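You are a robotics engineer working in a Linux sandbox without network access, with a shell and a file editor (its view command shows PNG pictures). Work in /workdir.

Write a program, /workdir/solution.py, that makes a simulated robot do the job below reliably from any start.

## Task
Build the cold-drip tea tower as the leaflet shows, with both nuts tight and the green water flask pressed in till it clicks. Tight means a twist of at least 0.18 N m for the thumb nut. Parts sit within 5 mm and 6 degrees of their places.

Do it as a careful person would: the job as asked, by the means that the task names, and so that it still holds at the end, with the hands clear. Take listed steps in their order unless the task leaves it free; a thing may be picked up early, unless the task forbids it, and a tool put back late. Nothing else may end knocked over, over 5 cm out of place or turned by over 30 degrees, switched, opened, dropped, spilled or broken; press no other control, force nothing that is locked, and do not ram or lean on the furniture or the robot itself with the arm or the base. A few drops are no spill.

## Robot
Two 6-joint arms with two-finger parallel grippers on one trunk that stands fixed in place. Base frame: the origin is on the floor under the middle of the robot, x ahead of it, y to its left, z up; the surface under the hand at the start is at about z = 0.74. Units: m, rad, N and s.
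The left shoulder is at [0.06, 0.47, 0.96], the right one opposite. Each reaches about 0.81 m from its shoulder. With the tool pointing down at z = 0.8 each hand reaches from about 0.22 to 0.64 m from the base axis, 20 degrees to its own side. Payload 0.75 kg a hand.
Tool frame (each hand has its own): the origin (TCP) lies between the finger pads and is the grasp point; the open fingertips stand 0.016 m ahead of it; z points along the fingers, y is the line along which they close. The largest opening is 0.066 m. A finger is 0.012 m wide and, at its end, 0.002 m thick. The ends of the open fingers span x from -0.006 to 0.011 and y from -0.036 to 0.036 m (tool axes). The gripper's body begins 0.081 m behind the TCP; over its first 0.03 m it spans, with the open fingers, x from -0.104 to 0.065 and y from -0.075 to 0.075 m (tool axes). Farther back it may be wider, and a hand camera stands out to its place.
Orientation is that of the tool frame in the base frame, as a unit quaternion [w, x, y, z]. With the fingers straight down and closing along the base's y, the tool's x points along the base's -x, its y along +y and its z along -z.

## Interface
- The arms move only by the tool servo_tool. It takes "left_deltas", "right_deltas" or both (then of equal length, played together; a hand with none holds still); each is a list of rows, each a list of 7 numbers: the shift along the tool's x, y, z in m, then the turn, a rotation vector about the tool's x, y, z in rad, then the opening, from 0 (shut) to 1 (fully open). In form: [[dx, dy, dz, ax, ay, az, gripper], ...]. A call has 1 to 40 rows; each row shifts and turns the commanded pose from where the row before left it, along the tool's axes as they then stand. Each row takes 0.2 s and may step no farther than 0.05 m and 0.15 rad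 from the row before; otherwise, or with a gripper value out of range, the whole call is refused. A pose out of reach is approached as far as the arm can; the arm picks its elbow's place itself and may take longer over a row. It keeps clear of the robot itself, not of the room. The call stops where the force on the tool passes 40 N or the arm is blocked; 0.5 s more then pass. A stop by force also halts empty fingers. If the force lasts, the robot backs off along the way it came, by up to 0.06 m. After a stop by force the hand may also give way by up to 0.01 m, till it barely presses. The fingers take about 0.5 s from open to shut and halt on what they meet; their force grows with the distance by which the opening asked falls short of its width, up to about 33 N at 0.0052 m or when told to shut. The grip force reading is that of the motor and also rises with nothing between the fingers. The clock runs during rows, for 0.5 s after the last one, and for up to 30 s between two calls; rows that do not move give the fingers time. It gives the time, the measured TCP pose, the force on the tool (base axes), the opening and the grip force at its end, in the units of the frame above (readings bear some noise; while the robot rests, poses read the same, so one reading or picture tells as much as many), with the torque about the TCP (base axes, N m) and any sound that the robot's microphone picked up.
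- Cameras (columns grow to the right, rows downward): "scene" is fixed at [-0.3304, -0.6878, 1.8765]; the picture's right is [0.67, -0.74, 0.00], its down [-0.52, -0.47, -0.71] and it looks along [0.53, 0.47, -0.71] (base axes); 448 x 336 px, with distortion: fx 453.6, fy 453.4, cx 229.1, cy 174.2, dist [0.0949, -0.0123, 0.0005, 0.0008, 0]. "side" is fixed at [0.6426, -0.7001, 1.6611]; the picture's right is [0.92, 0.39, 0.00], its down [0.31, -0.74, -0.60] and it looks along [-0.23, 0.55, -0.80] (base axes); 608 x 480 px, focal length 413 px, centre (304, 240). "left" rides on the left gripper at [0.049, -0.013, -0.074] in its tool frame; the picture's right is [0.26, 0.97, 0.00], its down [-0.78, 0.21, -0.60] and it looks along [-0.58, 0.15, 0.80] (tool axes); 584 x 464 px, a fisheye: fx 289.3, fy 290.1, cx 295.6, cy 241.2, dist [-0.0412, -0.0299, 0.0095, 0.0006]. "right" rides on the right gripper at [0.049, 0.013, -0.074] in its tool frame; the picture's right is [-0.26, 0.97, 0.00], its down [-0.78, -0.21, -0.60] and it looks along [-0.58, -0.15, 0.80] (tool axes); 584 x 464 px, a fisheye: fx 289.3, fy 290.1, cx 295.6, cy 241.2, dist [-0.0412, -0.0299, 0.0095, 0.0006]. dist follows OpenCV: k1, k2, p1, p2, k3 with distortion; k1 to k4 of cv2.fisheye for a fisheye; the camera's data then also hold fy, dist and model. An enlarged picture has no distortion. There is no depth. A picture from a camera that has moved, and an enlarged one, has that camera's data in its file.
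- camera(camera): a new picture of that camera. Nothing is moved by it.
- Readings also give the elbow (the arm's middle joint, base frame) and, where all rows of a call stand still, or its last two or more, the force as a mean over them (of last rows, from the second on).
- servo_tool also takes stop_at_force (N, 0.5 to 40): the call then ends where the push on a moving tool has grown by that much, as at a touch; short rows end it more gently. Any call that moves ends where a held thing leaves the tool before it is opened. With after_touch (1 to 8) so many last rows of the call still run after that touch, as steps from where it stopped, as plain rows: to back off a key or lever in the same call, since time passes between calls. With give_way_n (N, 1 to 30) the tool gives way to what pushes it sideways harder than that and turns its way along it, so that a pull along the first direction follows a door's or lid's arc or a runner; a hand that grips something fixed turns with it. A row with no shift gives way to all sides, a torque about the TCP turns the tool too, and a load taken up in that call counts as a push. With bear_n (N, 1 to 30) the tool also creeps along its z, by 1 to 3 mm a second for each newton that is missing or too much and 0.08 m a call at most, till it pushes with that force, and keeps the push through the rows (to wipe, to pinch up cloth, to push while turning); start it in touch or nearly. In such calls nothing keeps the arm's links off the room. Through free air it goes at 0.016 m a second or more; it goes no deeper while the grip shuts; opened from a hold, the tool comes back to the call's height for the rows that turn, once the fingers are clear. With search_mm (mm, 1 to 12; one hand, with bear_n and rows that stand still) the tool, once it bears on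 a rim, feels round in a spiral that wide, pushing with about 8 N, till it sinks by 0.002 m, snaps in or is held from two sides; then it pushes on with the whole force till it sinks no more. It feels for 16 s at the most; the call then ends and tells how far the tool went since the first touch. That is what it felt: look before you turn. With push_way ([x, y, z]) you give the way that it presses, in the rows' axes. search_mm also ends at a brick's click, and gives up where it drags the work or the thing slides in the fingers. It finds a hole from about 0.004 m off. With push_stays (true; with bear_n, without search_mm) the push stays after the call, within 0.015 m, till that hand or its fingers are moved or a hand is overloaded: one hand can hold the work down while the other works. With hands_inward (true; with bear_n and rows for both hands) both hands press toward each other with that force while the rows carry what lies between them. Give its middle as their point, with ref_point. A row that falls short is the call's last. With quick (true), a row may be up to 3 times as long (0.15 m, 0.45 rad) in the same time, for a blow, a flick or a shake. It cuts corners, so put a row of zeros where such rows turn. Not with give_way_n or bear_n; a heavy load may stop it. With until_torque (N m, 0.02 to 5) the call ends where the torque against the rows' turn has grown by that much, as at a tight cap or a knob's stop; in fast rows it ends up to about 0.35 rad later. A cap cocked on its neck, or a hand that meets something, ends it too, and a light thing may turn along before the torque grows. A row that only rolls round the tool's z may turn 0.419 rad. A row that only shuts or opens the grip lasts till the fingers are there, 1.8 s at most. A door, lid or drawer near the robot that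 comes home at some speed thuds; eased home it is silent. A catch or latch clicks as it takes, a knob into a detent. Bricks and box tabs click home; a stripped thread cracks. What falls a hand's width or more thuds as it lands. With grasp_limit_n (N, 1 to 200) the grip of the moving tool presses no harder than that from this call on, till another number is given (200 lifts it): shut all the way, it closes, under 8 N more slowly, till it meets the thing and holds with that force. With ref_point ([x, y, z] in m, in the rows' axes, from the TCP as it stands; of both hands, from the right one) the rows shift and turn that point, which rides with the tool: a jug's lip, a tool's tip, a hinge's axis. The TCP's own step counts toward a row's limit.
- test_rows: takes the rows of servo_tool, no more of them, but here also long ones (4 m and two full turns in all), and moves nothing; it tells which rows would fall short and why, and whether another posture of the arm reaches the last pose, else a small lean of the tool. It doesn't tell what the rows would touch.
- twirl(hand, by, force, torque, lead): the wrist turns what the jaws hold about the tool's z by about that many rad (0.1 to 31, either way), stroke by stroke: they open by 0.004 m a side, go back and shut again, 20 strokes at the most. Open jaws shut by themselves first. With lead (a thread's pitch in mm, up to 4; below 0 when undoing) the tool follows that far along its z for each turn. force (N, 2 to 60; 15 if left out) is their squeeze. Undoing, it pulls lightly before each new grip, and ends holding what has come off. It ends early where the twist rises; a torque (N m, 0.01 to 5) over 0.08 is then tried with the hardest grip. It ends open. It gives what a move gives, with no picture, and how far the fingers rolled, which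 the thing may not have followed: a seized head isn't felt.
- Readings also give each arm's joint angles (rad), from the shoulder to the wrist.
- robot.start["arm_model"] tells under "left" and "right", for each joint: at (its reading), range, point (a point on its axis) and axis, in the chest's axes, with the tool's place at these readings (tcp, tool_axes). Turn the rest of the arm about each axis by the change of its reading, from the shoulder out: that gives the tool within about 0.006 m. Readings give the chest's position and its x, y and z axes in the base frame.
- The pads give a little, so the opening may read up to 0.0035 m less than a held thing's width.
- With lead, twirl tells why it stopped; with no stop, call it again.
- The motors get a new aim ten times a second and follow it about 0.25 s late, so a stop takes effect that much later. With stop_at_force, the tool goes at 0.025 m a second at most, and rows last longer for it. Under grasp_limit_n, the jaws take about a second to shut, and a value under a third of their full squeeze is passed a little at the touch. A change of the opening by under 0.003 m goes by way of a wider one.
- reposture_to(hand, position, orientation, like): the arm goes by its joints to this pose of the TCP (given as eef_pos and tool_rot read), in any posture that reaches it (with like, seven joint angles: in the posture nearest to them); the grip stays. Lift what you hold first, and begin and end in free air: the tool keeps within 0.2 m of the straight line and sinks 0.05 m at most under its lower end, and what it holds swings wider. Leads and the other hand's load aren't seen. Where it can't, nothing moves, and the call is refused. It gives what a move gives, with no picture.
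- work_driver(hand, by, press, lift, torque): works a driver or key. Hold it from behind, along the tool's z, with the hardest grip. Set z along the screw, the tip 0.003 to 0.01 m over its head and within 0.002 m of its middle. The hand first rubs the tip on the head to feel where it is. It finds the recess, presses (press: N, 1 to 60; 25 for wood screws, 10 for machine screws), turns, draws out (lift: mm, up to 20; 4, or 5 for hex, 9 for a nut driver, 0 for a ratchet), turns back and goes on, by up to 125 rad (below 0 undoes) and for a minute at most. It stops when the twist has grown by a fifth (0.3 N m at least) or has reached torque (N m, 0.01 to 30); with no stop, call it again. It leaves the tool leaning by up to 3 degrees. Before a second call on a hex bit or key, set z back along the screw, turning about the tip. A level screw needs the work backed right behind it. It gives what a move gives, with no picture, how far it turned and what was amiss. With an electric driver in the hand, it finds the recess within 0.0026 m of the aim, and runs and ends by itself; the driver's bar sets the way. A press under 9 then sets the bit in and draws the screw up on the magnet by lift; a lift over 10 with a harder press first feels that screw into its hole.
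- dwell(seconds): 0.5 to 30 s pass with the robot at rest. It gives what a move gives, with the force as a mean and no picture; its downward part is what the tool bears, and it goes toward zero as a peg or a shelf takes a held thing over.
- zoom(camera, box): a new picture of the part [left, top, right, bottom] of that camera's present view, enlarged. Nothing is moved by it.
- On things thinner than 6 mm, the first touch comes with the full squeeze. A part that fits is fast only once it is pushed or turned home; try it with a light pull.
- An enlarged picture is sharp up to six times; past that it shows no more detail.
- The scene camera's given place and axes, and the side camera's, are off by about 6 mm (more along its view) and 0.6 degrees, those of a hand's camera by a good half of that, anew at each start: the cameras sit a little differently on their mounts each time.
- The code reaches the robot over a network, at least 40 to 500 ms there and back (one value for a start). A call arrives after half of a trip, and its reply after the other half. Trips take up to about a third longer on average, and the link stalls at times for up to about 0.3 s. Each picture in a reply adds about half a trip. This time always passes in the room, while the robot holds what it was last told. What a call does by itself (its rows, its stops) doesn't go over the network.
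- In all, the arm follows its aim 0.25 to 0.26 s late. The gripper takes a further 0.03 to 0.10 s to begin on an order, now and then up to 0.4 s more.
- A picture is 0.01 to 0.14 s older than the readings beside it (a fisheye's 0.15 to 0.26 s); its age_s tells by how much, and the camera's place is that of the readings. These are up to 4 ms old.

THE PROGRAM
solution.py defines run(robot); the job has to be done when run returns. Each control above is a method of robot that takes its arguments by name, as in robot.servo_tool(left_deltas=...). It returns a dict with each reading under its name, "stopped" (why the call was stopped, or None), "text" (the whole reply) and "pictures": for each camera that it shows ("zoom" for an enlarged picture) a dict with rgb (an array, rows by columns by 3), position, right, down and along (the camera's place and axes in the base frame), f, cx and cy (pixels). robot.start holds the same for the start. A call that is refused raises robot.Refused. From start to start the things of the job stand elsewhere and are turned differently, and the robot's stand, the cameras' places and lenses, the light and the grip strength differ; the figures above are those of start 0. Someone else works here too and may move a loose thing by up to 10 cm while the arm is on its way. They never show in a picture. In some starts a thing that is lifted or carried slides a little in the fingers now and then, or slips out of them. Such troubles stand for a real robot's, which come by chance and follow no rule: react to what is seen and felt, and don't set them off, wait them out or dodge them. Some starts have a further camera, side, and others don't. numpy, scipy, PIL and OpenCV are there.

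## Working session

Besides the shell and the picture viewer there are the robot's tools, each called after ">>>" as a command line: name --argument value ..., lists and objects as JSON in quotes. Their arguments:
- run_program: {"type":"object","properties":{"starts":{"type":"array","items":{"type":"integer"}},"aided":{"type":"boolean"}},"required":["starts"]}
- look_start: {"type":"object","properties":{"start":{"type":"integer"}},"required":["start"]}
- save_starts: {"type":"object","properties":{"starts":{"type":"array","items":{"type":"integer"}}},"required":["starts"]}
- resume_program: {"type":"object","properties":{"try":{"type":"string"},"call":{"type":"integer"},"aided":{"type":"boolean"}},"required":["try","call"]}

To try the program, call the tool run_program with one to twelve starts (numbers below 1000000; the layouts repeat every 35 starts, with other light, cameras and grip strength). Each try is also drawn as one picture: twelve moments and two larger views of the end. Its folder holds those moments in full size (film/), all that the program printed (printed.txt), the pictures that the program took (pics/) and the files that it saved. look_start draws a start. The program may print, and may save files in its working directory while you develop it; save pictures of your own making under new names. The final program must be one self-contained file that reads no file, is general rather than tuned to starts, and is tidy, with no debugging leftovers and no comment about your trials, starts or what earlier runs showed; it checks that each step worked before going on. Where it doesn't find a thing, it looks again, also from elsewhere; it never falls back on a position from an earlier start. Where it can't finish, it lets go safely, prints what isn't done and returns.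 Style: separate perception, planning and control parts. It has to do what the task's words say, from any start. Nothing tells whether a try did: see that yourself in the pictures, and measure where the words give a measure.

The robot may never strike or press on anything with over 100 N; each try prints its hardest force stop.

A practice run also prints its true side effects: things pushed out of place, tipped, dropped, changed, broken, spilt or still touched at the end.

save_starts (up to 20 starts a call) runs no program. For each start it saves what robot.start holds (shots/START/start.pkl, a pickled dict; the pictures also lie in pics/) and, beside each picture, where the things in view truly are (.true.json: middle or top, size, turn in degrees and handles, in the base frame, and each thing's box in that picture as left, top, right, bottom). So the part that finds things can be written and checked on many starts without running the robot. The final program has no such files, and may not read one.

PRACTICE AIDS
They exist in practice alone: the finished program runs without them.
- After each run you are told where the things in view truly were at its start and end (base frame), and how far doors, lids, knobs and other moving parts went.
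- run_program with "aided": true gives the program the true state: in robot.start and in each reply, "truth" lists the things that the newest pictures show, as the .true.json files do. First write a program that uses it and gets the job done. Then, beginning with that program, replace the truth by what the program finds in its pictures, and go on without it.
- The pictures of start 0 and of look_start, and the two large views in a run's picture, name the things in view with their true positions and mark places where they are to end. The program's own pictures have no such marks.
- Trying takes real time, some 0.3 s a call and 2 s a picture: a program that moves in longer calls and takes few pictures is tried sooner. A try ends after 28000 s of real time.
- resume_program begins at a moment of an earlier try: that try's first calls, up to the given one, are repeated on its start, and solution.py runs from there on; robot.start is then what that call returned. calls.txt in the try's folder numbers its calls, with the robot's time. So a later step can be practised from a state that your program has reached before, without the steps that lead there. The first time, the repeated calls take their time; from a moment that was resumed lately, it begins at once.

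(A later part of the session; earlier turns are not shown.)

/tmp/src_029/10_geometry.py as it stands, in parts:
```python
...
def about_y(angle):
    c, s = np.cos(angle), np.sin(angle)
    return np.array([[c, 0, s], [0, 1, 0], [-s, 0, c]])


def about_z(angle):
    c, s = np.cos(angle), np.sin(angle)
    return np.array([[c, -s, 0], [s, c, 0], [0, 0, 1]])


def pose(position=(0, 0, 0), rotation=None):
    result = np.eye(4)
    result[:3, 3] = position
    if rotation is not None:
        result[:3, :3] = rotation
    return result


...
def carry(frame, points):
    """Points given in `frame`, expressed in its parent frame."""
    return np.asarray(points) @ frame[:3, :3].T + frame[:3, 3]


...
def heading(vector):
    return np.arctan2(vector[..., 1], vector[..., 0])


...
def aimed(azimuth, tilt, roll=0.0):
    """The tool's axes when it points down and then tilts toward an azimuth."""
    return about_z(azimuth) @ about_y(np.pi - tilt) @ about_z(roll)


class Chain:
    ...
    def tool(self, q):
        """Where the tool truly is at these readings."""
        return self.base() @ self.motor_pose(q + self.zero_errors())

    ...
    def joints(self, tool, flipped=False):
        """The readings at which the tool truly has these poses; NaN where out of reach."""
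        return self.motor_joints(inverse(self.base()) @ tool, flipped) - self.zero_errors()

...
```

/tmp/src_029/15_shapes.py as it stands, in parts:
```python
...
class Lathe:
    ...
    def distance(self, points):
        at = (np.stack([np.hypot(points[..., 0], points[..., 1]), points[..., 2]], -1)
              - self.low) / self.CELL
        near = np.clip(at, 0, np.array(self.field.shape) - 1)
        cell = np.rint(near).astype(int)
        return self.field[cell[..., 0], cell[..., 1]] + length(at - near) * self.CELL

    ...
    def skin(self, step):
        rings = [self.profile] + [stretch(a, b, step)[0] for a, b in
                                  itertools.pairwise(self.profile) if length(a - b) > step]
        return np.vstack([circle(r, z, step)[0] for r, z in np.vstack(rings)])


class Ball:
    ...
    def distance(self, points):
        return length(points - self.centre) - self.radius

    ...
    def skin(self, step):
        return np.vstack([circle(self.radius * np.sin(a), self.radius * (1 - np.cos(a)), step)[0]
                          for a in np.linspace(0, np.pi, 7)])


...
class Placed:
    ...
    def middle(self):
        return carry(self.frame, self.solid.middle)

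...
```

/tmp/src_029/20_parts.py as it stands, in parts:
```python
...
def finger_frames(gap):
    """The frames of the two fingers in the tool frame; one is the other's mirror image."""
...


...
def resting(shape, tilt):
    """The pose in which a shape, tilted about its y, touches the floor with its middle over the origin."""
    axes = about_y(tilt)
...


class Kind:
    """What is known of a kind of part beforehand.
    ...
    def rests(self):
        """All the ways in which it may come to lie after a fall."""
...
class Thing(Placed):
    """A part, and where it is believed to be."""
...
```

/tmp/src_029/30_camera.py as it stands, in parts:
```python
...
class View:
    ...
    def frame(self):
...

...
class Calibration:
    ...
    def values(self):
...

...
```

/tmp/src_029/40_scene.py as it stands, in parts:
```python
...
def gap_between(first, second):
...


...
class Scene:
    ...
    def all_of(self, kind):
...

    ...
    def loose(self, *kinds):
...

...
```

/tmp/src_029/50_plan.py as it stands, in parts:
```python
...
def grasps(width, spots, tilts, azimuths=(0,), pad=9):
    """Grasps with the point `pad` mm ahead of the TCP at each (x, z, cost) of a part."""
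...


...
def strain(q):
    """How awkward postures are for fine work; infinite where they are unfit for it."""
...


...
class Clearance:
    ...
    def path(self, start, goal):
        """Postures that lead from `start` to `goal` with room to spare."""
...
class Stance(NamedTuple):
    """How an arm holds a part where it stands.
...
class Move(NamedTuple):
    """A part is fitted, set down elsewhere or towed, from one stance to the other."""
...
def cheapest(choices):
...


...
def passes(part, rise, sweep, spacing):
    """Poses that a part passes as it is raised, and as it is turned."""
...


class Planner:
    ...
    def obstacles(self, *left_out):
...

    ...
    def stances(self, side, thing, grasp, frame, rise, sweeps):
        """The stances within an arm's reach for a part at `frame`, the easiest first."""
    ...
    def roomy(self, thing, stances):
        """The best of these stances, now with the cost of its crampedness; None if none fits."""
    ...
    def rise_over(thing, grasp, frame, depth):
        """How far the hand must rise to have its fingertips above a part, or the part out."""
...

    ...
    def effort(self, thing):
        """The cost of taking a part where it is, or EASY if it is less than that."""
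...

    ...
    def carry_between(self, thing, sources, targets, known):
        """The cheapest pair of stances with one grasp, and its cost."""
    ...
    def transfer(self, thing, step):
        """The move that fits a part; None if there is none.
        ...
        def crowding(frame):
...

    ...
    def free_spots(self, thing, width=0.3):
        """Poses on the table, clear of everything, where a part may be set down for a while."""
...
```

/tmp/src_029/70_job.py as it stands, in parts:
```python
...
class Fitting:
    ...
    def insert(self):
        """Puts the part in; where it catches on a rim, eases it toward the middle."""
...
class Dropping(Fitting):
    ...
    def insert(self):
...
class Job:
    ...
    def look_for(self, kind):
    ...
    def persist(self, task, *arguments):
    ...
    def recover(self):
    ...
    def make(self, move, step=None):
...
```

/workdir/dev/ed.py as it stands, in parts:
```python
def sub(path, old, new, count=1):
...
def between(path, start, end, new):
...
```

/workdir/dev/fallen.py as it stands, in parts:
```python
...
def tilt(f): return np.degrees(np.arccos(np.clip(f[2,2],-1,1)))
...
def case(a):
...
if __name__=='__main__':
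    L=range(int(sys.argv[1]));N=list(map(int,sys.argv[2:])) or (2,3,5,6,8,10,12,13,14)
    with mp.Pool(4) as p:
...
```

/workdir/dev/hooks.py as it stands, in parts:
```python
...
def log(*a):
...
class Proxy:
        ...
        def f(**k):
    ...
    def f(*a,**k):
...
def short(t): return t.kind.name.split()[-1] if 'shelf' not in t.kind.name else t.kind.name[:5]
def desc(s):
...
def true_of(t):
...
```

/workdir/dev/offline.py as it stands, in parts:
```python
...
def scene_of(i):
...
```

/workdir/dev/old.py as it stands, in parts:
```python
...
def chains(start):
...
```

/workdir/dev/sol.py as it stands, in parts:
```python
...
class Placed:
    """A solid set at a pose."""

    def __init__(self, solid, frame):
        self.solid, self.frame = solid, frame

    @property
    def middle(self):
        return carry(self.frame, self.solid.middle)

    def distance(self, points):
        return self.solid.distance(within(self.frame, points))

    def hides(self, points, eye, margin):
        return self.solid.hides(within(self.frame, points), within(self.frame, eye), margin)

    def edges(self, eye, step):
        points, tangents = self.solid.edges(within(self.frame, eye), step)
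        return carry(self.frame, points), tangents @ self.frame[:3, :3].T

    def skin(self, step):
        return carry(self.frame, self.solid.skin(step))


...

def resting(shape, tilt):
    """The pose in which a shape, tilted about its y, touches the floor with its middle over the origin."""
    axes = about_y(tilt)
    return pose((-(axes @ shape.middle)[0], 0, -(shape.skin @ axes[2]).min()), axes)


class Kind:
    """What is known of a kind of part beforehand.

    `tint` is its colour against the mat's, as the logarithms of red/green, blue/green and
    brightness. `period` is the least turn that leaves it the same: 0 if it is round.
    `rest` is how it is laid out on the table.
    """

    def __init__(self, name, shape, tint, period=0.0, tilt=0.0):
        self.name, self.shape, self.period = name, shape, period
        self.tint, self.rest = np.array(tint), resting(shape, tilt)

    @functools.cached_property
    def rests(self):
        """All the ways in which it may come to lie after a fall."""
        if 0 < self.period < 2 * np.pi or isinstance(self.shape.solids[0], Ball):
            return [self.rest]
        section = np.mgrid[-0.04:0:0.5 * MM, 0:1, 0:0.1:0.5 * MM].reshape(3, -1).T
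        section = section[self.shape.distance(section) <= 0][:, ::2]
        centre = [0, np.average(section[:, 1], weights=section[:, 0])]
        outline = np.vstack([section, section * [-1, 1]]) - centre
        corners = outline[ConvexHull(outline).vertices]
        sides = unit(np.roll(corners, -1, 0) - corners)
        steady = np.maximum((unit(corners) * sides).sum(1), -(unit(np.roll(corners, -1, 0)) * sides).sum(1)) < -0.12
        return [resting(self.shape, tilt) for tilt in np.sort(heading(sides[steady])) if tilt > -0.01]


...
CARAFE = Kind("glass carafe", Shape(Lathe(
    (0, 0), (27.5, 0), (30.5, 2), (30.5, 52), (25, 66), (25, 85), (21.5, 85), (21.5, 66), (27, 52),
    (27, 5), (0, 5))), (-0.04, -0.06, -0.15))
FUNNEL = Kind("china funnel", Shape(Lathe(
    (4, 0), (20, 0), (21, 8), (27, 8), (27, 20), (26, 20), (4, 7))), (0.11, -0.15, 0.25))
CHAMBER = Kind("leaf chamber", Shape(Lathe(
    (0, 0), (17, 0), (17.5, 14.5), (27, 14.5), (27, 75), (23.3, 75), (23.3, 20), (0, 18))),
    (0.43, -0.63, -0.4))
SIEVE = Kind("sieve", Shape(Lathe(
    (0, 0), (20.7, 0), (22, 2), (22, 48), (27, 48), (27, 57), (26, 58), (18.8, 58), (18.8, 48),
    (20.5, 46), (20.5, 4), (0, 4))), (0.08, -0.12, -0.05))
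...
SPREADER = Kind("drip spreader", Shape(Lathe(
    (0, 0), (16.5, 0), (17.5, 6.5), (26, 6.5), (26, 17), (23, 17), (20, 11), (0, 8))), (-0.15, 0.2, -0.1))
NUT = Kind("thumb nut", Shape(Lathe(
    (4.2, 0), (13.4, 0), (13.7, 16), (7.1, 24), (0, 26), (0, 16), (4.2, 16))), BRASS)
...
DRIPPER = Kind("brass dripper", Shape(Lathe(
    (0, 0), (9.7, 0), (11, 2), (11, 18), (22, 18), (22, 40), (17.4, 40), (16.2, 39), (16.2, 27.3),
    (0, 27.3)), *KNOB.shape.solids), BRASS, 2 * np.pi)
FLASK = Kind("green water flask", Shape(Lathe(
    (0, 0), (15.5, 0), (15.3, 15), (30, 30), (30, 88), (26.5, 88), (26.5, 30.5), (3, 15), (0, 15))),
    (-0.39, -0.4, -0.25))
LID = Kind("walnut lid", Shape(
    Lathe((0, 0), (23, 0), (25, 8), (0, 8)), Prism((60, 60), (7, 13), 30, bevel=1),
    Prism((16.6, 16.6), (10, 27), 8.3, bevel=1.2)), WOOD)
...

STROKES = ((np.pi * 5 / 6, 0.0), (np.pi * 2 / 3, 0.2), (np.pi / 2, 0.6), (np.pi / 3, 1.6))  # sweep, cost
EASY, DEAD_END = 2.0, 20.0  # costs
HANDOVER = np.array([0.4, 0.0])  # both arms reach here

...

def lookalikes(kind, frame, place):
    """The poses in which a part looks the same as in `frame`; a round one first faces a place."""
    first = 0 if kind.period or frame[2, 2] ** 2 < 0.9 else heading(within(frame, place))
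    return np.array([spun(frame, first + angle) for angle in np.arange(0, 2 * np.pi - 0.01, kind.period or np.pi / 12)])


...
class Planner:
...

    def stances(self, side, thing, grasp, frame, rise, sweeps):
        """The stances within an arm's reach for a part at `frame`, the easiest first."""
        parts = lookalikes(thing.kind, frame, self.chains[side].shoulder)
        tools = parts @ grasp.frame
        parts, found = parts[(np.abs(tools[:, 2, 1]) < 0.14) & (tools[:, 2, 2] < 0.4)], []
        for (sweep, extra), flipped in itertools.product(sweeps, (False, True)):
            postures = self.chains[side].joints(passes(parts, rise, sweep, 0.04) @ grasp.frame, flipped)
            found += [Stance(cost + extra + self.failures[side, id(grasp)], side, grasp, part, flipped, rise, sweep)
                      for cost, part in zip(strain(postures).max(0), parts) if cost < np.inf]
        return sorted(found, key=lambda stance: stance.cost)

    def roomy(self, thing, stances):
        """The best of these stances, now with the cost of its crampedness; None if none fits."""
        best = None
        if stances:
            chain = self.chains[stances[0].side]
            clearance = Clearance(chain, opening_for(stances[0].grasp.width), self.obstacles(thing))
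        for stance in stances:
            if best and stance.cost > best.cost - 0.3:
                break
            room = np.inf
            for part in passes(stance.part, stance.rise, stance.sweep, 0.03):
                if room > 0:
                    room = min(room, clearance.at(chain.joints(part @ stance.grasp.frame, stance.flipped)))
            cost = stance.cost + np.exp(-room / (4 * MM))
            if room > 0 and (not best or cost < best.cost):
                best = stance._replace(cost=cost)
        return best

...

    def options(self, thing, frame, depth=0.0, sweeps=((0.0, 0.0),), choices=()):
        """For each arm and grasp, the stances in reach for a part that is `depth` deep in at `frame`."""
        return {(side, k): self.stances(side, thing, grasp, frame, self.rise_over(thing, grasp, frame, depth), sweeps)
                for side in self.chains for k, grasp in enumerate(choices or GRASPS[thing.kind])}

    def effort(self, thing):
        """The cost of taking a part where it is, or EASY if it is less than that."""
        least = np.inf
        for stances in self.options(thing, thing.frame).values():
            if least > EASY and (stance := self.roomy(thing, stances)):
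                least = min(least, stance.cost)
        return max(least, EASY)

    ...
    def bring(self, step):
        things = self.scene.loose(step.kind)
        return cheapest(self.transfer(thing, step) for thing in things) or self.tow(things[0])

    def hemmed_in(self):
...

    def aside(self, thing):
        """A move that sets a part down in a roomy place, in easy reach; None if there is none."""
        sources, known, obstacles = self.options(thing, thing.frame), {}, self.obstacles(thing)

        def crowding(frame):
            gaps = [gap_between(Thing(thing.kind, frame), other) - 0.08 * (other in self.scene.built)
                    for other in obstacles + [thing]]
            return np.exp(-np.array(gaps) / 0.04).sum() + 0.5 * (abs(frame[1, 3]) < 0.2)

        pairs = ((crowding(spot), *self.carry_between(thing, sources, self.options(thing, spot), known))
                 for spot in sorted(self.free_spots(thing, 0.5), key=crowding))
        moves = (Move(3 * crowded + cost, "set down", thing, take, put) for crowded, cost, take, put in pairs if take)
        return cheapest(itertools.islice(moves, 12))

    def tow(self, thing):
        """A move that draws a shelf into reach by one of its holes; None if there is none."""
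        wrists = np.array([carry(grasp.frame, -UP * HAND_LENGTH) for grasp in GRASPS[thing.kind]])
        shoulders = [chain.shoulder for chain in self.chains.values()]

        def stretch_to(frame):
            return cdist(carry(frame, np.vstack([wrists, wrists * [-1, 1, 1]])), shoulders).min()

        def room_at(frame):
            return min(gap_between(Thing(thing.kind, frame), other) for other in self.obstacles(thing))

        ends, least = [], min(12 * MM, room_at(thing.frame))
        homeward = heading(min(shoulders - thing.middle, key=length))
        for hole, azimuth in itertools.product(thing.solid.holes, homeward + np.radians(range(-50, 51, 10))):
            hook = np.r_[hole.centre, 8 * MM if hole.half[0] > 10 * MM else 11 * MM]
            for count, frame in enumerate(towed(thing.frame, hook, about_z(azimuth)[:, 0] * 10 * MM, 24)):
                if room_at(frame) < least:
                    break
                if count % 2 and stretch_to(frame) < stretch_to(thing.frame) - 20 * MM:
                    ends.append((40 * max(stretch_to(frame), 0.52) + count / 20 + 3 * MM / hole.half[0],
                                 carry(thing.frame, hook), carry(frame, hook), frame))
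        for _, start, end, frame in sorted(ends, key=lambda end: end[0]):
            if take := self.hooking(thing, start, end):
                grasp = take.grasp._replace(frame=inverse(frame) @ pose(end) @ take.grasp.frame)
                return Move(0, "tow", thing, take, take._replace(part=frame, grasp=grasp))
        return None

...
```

```bash
cd /workdir; cat > /tmp/e.py <<'E'
from ed import *
sub('20','''def resting(shape, tilt):
    """The pose in which a shape, tilted about its y, touches the floor with its middle over the origin."""
    axes = about_y(tilt)
''','''def resting(shape, axes):
    """The pose in which a shape, so turned, touches the floor with its middle about over the origin."""
''')
sub('20',"np.array(tint), resting(shape, tilt)","np.array(tint), resting(shape, about_y(tilt))")
sub('20',"[resting(self.shape, tilt) for tilt in np.sort(heading(sides[steady])) if tilt > -0.01]",
 "[resting(self.shape, about_y(tilt)) for tilt in np.sort(heading(sides[steady])) if tilt > -0.01]\n"+'''
    @property
    def leans(self):
        """The tilts at which it may be let go, the best first; a flat part tips onto its foot by itself."""
        tilts = [np.arccos(rest[2, 2]) for rest in self.rests if rest[2, 2] > -0.1]
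        return tilts if len(tilts) > 1 else np.radians(range(0, 71, 10))''')
sub('50','''HOOKS = ''','''WAISTS = {CARAFE: (61, 35), FUNNEL: (54, 11), CHAMBER: (54, 42), SIEVE: (44, 28), SPREADER: (52, 9),
          NUT: (27.5, 8), DRIPPER: (44, 28), FLASK: (60, 55), LID: (60, 10)}  # width and height, mm
HOOKS = ''')
sub('50','''def lookalikes(''','''@functools.cache
def grasps_all_round(kind):
    """Grasps of a part's waist from every side, for when it has fallen over."""
    width, height = WAISTS[kind]
    fingers = np.vstack([carry(frame, FINGER.skin(3 * MM)) for frame in finger_frames((width + 14) * MM)])
    choices = grasps(width, [(0, height, 0)], range(-180, 180, 10), range(0, 360, 15 if kind.period else 360), pad=12)
    return [grasp for grasp in choices if kind.shape.distance(carry(grasp.frame, fingers)).min() > 4 * MM]


def lookalikes(''')
between('50','    def stances(self','    def roomy(','''    def stances(self, side, grasp, parts, rise, sweeps=NO_STROKE):
        """The stances within an arm's reach for a part in any of these poses, the easiest first."""
        tools = parts @ grasp.frame
        parts, found = parts[(np.abs(tools[:, 2, 1]) < 0.55) & (tools[:, 2, 2] < 0.4)], []
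        dislike = 12 * (parts @ grasp.frame)[:, 2, 1] ** 2 + self.failures[side, id(grasp)]
        for (sweep, extra), flipped in itertools.product(sweeps, (False, True)) if len(parts) else ():
            postures = self.chains[side].joints(passes(parts, rise, sweep, 0.04) @ grasp.frame, flipped)
            found += [Stance(cost + extra, side, grasp, part, flipped, rise, sweep)
                      for cost, part in zip(strain(postures).max(0) + dislike, parts) if cost < np.inf]
        return sorted(found, key=lambda stance: stance.cost)

''')
sub('50',"  # sweep, cost\n","  # sweep, cost\nNO_STROKE = ((0.0, 0.0),)\n")
between('50','    def options(self','    def effort(','''    def options(self, thing, frame, depth=0.0, sweeps=NO_STROKE, choices=()):
        """For each arm and grasp, the stances in reach for a part that is `depth` deep in at `frame`."""
        parts = {side: lookalikes(thing.kind, frame, chain.shoulder) for side, chain in self.chains.items()}
        return {(side, k): self.stances(side, grasp, parts[side], self.rise_over(thing, grasp, frame, depth), sweeps)
                for side in parts for k, grasp in enumerate(choices or GRASPS[thing.kind])}

''')
sub('50','''        return cheapest(self.transfer(thing, step) for thing in things) or self.tow(things[0])
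''','''        resort = self.righting if step.kind in WAISTS and things[0].frame[2, 2] < 0.9 else self.tow
        return cheapest(self.transfer(thing, step) for thing in things) or resort(things[0])
''')
between('50','    def aside(self','    def tow(','''    def crowding(self, thing, spot):
        """How close a part would be to the others, and to where it is now, if it were set down at a spot."""
        gaps = [gap_between(Thing(thing.kind, spot), other) - 0.08 * (other in self.scene.built)
                for other in self.obstacles()]
        return np.exp(-np.array(gaps) / 0.04).sum() + 0.5 * (abs(spot[1, 3]) < 0.2)

    def roomy_spots(self, thing):
        return sorted(self.free_spots(thing, 0.5), key=lambda spot: self.crowding(thing, spot))

    def aside(self, thing):
        """A move that sets a part down in a roomy place, in easy reach; None if there is none."""
        sources, known = self.options(thing, thing.frame), {}
        pairs = (self.carry_between(thing, sources, self.options(thing, spot), known)
                 for spot in self.roomy_spots(thing))
        moves = (Move(3 * self.crowding(thing, put.part) + cost, "set down", thing, take, put)
                 for cost, take, put in pairs if take)
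        return cheapest(itertools.islice(moves, 12))

    def righting(self, thing):
        """A move that sets a fallen part down as nearly upright as the hand can turn it; None if there is none."""
        options = self.options(thing, thing.frame, choices=grasps_all_round(thing.kind)).values()
        takes = [take for stances in options if (take := self.roomy(thing, stances))]
        places = [spot[:3, 3] for spot in self.roomy_spots(thing)]

        def laying(take, tilt):
            laid = resting(thing.solid, about_y(tilt) @ about_z(np.pi / 2 - heading(take.grasp.frame[:3, 1])))
            parts = [pose(place, about_z(heading(place - self.chains[take.side].shoulder) + yaw)) @ laid
                     for place in [place for place in places if place[1] * SIDES[take.side] > 0][:20]
                     for yaw in np.arange(8) * np.pi / 4]
            put = self.roomy(thing, self.stances(take.side, take.grasp, np.reshape(parts, (-1, 4, 4)), 70 * MM)[:8])
            return put and Move(take.cost + put.cost + 3 * abs(tilt), "set down", thing, take, put)

        return cheapest(laying(take, tilt) for take in takes for lean in thing.kind.leans for tilt in {lean, -lean})

''')
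E
./q /tmp/e.py; sed -i 's/(2,3,5,6,8,10,12,13,14)/(2,3,5,6,8,11,12,13,14)/; s/Pool(4)/Pool(2)/' dev/fallen.py; time ./p dev/fallen.py 8 2 3 5 6
```

```text
glass carafe 90 6s f f f sf s90sf f sf s90sf
glass carafe 180 5s s90f s90f s90f s90f s90sf s90f s90sf s90sf
china funnel 180 19s FAIL[57 40] FAIL[33 35] FAIL[50 20] FAIL[51 15] FAIL[39  0] FAIL[39 35] FAIL[64 38] FAIL[45 16]
leaf chamber 90 5s f f f f sf f sf f
leaf chamber 180 4s s90f s90f s90f s90f s90sf s90f s90sf s90f
sieve 84 2s f f f f sf f f f
sieve 180 4s s84f s84f s84f s84f s84sf s84f s84sf s84f
real	1m49.660s
user	3m12.426s
sys	0m0.330s
```

```bash
cd /workdir; cat > /tmp/t.py <<'E'
from fallen import *
sc,C=scene_of(1);P=Planner(sc,C)
for k,r in ((FUNNEL,-1),(SPREADER,-1),(LID,1),(LID,2),(DRIPPER,-1),(DRIPPER,1)):
    th=sc.all_of(k)[0];old=th.frame;th.frame=pose([*th.middle[:2],.74])@k.rests[r];t0=time.time()
    G=grasps_all_round(k)
    o=P.options(th,th.frame,choices=G).values()
    T=[t for s in o if (t:=P.roomy(th,s))]
    print(k.name,len(G),np.degrees(k.leans).round(),len(T),[t.side[0]+desc(P,t) for t in T][:30],time.time()-t0)
    m=P.righting(th);print(m and (desc(P,m.take),desc(P,m.put),tilt(m.put.part)),time.time()-t0)
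    th.frame=old
E
./q /tmp/t.py
```

```text
china funnel 36 [ 0. 10. 20. 30. 40. 50. 60. 70.] 10 ['l0.6 t0', 'l0.9 t10', 'l1.0 t20', 'l1.1 t30', 'l1.2 t40', 'l1.2 t50F', 'l0.7 t-40', 'l0.6 t-30', 'l0.6 t-20', 'l0.5 t-10'] 0.7427537441253662
None 2.1721930503845215
drip spreader 36 [ 0. 10. 20. 30. 40. 50. 60. 70.] 15 ['l1.5 t30', 'l1.6 t40', 'l1.8 t50', 'l1.8 t-40', 'l2.0 t-30', 'r0.5 t0', 'r0.8 t10', 'r1.0 t20', 'r1.1 t30', 'r1.3 t40', 'r1.4 t50', 'r1.0 t-40', 'r0.9 t-30', 'r0.8 t-20', 'r0.6 t-10'] 0.5621705055236816
None 2.009219169616699
walnut lid 36 [ 0. 10. 20. 30. 40. 50. 60. 70.] 14 ['r0.7 t-13', 'r0.5 t-3', 'r0.6 t7', 'r0.7 t17', 'r1.1 t29', 'r1.7 t39', 'r3.0 t52', 'r1.4 t-39', 'r0.7 t-29', 'r0.2 t-17', 'r0.1 t-7', 'r0.1 t3', 'r0.2 t13', 'r0.6 t23'] 0.22372198104858398
('0.7 t-29', '0.6 t60F', np.float64(59.99999999999999)) 1.3751206398010254
walnut lid 36 [ 0. 10. 20. 30. 40. 50. 60. 70.] 12 ['r0.1 t0', 'r0.2 t10', 'r0.5 t20', 'r0.4 t30', 'r0.5 t40', 'r0.6 t50', 'r0.7 t60', 'r0.8 t-50', 'r0.3 t-40', 'r0.3 t-30', 'r0.2 t-20', 'r0.2 t-10'] 0.17260503768920898
('0.7 t60', '0.2 t-50', np.float64(70.0)) 1.186708688735962
brass dripper 492 [ 0. 56. 90.] 125 ['r0.4 t0', 'r0.4 t0', 'r0.5 t0', 'r0.5 t0', 'r0.6 t0', 'r0.7 t0', 'r0.7 t0', 'r0.6 t0', 'r0.6 t0', 'r0.5 t0', 'r0.5 t0', 'r0.4 t0', 'r0.4 t0', 'r0.4 t0', 'r0.6 t10', 'r0.6 t10', 'r0.6 t10', 'r0.6 t10', 'r0.6 t10', 'r0.7 t10', 'r0.8 t10', 'r0.7 t10', 'r0.6 t10', 'r0.6 t10', 'r0.6 t10', 'r0.6 t10', 'r0.6 t10', 'r0.7 t10', 'r0.8 t20', 'r0.7 t20'] 0.9432690143585205
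('0.4 t-40', '0.4 t50', np.float64(90.0)) 5.343031883239746
brass dripper 492 [ 0. 56. 90.] 2 ['r2.6 t-26', 'r2.4 t26'] 0.0431365966796875
('2.4 t26', '0.5 t60F', np.float64(0.0)) 1.6617231369018555
```

```bash
cd /workdir; cat > /tmp/e.py <<'E'
from ed import *
sub('20',"np.radians(range(0, 71, 10))","np.radians(range(0, 81, 5))")
sub('50',"range(-180, 180, 10), range(0, 360, 15 if","range(-180, 180, 5), range(0, 360, 15 if")
E
./q /tmp/e.py; time ./p dev/fallen.py 8 3 8 11 12 13 14
```

```text
multiprocessing.pool.RemoteTraceback: 
"""
Traceback (most recent call last):
  File "/workdir/dev/fallen.py", line 37, in case
    settle(m.thing)
    ~~~~~~^^^^^^^^^
  File "/workdir/dev/fallen.py", line 13, in settle
    t=R[R<t].max() if h(t+1)>h(t-1) else R[R>t].min()
                      ~^^^^^
  File "/workdir/dev/fallen.py", line 10, in <lambda>
    h=lambda t:carry(resting(k.shape,np.radians(t)),c)[2]
                     ~~~~~~~^^^^^^^^^^^^^^^^^^^^^^^
  File "/workdir/dev/sol.py", line 543, in resting
    return pose((-(axes @ shape.middle)[0], 0, -(shape.skin @ axes[2]).min()), axes)
                   ~~~~~^~~~~~~~~~~~~~
ValueError: matmul: Input operand 0 does not have enough dimensions (has 0, gufunc core with signature (n?,k),(k,m?)->(n?,m?) requires 1)
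"""

The above exception was the direct cause of the following exception:

Traceback (most recent call last):
  File "/workdir/dev/fallen.py", line 45, in <module>
    R=p.map(case,[(i,n,r) for i in L])
ValueError: matmul: Input operand 0 does not have enough dimensions (has 0, gufunc core with signature (n?,k),(k,m?)->(n?,m?) requires 1)

real	0m15.412s
user	0m27.744s
sys	0m0.095s
```

```bash
cd /workdir; sed -i 's/resting(k.shape,np.radians(t))/resting(k.shape,about_y(np.radians(t)))/' dev/fallen.py; time ./p dev/fallen.py 8 3 8 11 12 13 14 2>&1 | tail -20
```

```text
china funnel 180 11s s70f s70f s70sf s70sf s70sf s70f s70sf s75sf
drip spreader 180 9s s75f s75f s75sf s75f s75f s80f s70f s75f
thumb nut 90 2s f f f f s90f f f f
thumb nut 130 2s f s90f f f f s90f f f
thumb nut 180 4s s90f s90f s90f s90f s90f s90f s90f s90f
brass dripper 56 33s sf sf sf s56sf sf sf sf Ssf
brass dripper 90 52s f f sf f sf f f Ssf
brass dripper 180 135s s90s56sf s90s90s90s90s90s90s90s90LOOP s90f s90sf s90sf s90s56f s90sf s90s56sf
green water flask 90 0s f f f f f f f f
green water flask 180 3s s90f s90f s90f s90f s90f s90f s90f s90f
walnut lid 147 7s s40f s40f FAIL[ 71 -11] s40f s40f s40f s45f s40f
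walnut lid 180 7s s70f s70f s80f s70f s70f s70f s70f s70f
real	7m58.390s
user	13m42.661s
sys	0m0.466s
```

```bash
cd /workdir; cat > /tmp/e.py <<'E'
from ed import *
sub('50','''            return put and Move(take.cost + put.cost + 3 * abs(tilt), "set down", thing, take, put)

        return cheapest(laying(take, tilt) for take in takes for lean in thing.kind.leans for tilt in {lean, -lean})
''','''            return put and Move(take.cost + put.cost + 6 * abs(tilt), "set down", thing, take, put)

        moves = (cheapest(laying(take, tilt) for take in takes for tilt in {lean, -lean}) for lean in thing.kind.leans)
        return cheapest(itertools.islice(filter(None, moves), 2))
''')
E
./q /tmp/e.py; cat > /tmp/t.py <<'E'
from fallen import *
old=Planner.next_move
def nm(P,st):
    th=P.scene.loose(st.kind)[0];m=old(P,st);print(m.how,th.frame[:3,2].round(2),th.frame[2,1].round(2),th.middle.round(2),desc(P,m.take),m.take.tool[2,1].round(2),desc(P,m.put),tilt(m.put.part).round(),m.cost);return m
Planner.next_move=nm
print(case((1,12,3)))
print(case((0,12,3)))
E
./p /tmp/t.py
```

```text
set down [ 0.  0. -1.] 0.0 [ 0.4  -0.38  0.76] 0.8 t45 -0.0 0.1 t-45 90.0 10.353973770900009
set down [ 0.01 -1.    0.  ] -0.87 [ 0.31 -0.22  0.76] 1.4 t20 -0.0 0.7 t54 56.0 7.918087414100864
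fit [ 0.6  -0.57  0.57] -0.71 [ 0.36 -0.15  0.76] 0.8 t-20 0.21 0.9 t-70 0.0 -1.32183174725444
((1, 12, 3), 's90s56f', 8.784857749938965)
set down [ 0.  0. -1.] 0.0 [ 0.47 -0.37  0.76] 0.8 t45 0.0 0.1 t-45 90.0 10.312626423487307
set down [-1.    0.05  0.  ] 0.71 [ 0.31 -0.24  0.77] 0.1 t-10 0.0 0.1 t-44 56.0 6.01067547928245
set down [-0.82  0.04  0.57] 0.58 [ 0.31 -0.24  0.76] 0.4 t6 0.0 0.3 t-50 0.0 1.6374592716178795
fit [0. 0. 1.] 0.0 [ 0.3  -0.01  0.76] 0.5 t60 0.0 0.8 t60 0.0 -1.6972710726858153
((0, 12, 3), 's90s56sf', 101.70487093925476)
```

```bash
cd /workdir; cat > /tmp/t.py <<'E'
from fallen import *
sc,C=scene_of(1);c=C['right']
for r in np.arange(.28,.56,.03):
    print(f'{r:.2f}',*[f"{t}:{min(strain(c.joints(pose(c.shoulder+[r,0,-.195],aimed(0,np.radians(t))),f)) for f in (0,1)):.1f}" for t in (-60,-50,-45,-30,0,30,40,45,50,60,70)])
E
./q /tmp/t.py
```

```text
0.28 -60:0.1 -50:0.0 -45:0.0 -30:0.0 0:0.3 30:0.9 40:0.5 45:0.5 50:0.5 60:0.7 70:inf
0.31 -60:0.2 -50:0.1 -45:0.0 -30:0.0 0:0.3 30:1.1 40:0.5 45:0.5 50:0.4 60:0.5 70:1.3
0.34 -60:0.4 -50:0.1 -45:0.1 -30:0.0 0:0.2 30:1.3 40:0.6 45:0.5 50:0.4 60:0.4 70:0.6
0.37 -60:0.9 -50:0.3 -45:0.1 -30:0.0 0:0.2 30:inf 40:0.7 45:0.5 50:0.4 60:0.4 70:0.4
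0.40 -60:inf -50:0.6 -45:0.3 -30:0.1 0:0.1 30:inf 40:0.8 45:0.6 50:0.4 60:0.4 70:0.4
0.43 -60:inf -50:inf -45:0.9 -30:0.1 0:0.1 30:inf 40:0.9 45:0.6 50:0.5 60:0.4 70:0.4
0.46 -60:inf -50:inf -45:inf -30:0.4 0:0.1 30:inf 40:1.2 45:0.8 50:0.6 60:0.4 70:0.4
0.49 -60:inf -50:inf -45:inf -30:1.3 0:0.1 30:inf 40:inf 45:0.9 50:0.6 60:0.4 70:0.4
0.52 -60:inf -50:inf -45:inf -30:inf 0:0.1 30:inf 40:inf 45:1.2 50:0.8 60:0.5 70:0.4
0.55 -60:inf -50:inf -45:inf -30:inf 0:0.2 30:0.9 40:inf 45:inf 50:1.0 60:0.5 70:0.4
```

```bash
cd /workdir; cat > /tmp/t.py <<'E'
from fallen import *
old=Planner.righting
Planner.transfer=lambda *a:None
def nm(P,th):
    o=P.options(th,th.frame,choices=grasps_all_round(th.kind)).values()
    print([desc(P,s[0]) for s in o if s and abs(s[0].tool[2,1])<.14])
    print([desc(P,t) for s in o if (t:=P.roomy(th,s)) and abs(t.tool[2,1])<.14])
    m=old(P,th);print(m.how,th.frame[:3,2].round(2),th.frame[2,1].round(2),th.middle.round(2),desc(P,m.take),m.take.tool[2,1].round(2),desc(P,m.put),tilt(m.put.part).round(),m.cost)
    if tilt(m.put.part)<80: sys.exit()
    return m
Planner.righting=nm
print(case((0,12,3)))
E
./p /tmp/t.py | tail -3 | cut -c1-700
```

```text
['1.1 t-80', '0.7 t-75', '0.4 t-70', '0.2 t-65', '0.2 t-60', '0.1 t-55', '0.1 t-50', '0.1 t-45', '0.0 t-40', '0.0 t-35', '0.0 t-30', '0.1 t-25', '0.1 t-20', '0.1 t-15', '0.1 t-10', '0.2 t-5', '0.2 t0', '0.3 t5', '0.4 t10', '0.6 t15', '0.7 t20', '0.7 t25', '0.8 t30', '0.8 t35', '0.7 t40F', '0.6 t45F', '0.6 t50F', '0.5 t55F', '0.5 t60F', '0.5 t65F', '0.5 t70F', '0.5 t75F', '0.5 t80F', '0.9 t-100', '0.6 t85F', '0.6 t-95', '0.8 t90F', '0.4 t-90', '1.2 t95F', '0.3 t-85', '1.9 t100F', '0.3 t-80', '0.2 t-75', '0.2 t-70', '0.2 t-65', '0.2 t-60', '0.2 t-55', '0.3 t-50', '0.3 t-45', '0.3 t-40', '0.4 t-35',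 '0.5 t-30', '0.6 t-25', '0.6 t-20', '0.6 t-15', '0.6 t-10', '0.6 t-5', '0.5 t0', '0.5 t5', '0.5 
['0.1 t-50', '0.1 t-45', '0.1 t-40', '0.0 t-35', '0.1 t-30', '0.1 t-25', '0.1 t-20', '0.1 t-15', '0.1 t-10', '0.2 t-5', '0.2 t0', '0.3 t5', '0.5 t10', '0.7 t15', '0.8 t-15', '0.6 t-10', '0.6 t-5', '0.5 t0', '0.5 t5', '0.5 t10', '0.5 t15', '0.5 t20', '0.5 t25', '0.6 t30', '0.6 t35', '0.6 t40', '0.7 t45', '0.7 t50', '0.9 t55', '1.3 t60']
set down [-1.    0.05  0.  ] 0.71 [ 0.31 -0.24  0.77] 0.1 t-10 0.0 0.1 t-44 56.0 6.01067547928245
```

```bash
cd /workdir; cat > dev/topple.py <<'E'
"practice: lays a part down or turns it over on purpose, then lets the program deal with it"
from hooks import *
def tilt(f): return np.degrees(np.arccos(np.clip(f[2,2],-1,1)))
def upset(job,kind,leans):
    real=Kind.leans
    def go(L):
        th=job.scene.loose(kind)[0];Kind.leans=np.radians(L)
        try: m=job.planner.righting(th)
        finally: Kind.leans=real
        if not m: log('NO UPSET');return
        try: job.make(m)
        except Lost: pass
        job.lost=th;job.recover()
    for L in leans: job.persist(go,L)
    for th in job.scene.loose(kind): log('UPSET',short(th),th.middle*1e3,round(tilt(th.frame)),true_of(th))
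UPS={FUNNEL:[[110,105]],SPREADER:[[110,105]],LID:[[110,105]],DRIPPER:[[90],[180]],CHAMBER:[[90],[180]],SIEVE:[[84],[180]],CARAFE:[[90],[180]],FLASK:[[90],[180]],NUT:[[90]]}
def body(job):
    job.persist(job.take_stock)
    r=np.random.default_rng(int(job.scene.things[0].middle[0]*1e7));K=list(UPS);i=int(os.getpid())%9
    for kind in (K[i%3],K[3+i%6],DRIPPER if i%6 else NUT):
        upset(job,kind,UPS[kind])
        def fix():
            for _ in range(5):
                if not job.scene.loose(kind): job.look_for(kind)
                th=min(job.scene.loose(kind),key=lambda t:t.frame[2,2])
                log('STATE',short(th),th.middle*1e3,round(tilt(th.frame)),true_of(th))
                if th.frame[2,2]>.9: return
                m=job.planner.righting(th)
                if not m: log('NO RIGHTING');return
                job.make(m)
        job.persist(fix)
E
cat > solution.py <<'E'
import sys; sys.path.insert(0,'/workdir/dev')
import hooks, topple
def run(robot): hooks.run(robot,body=topple.body)
E
./p -c "import topple"
```

```text
(no output)
```

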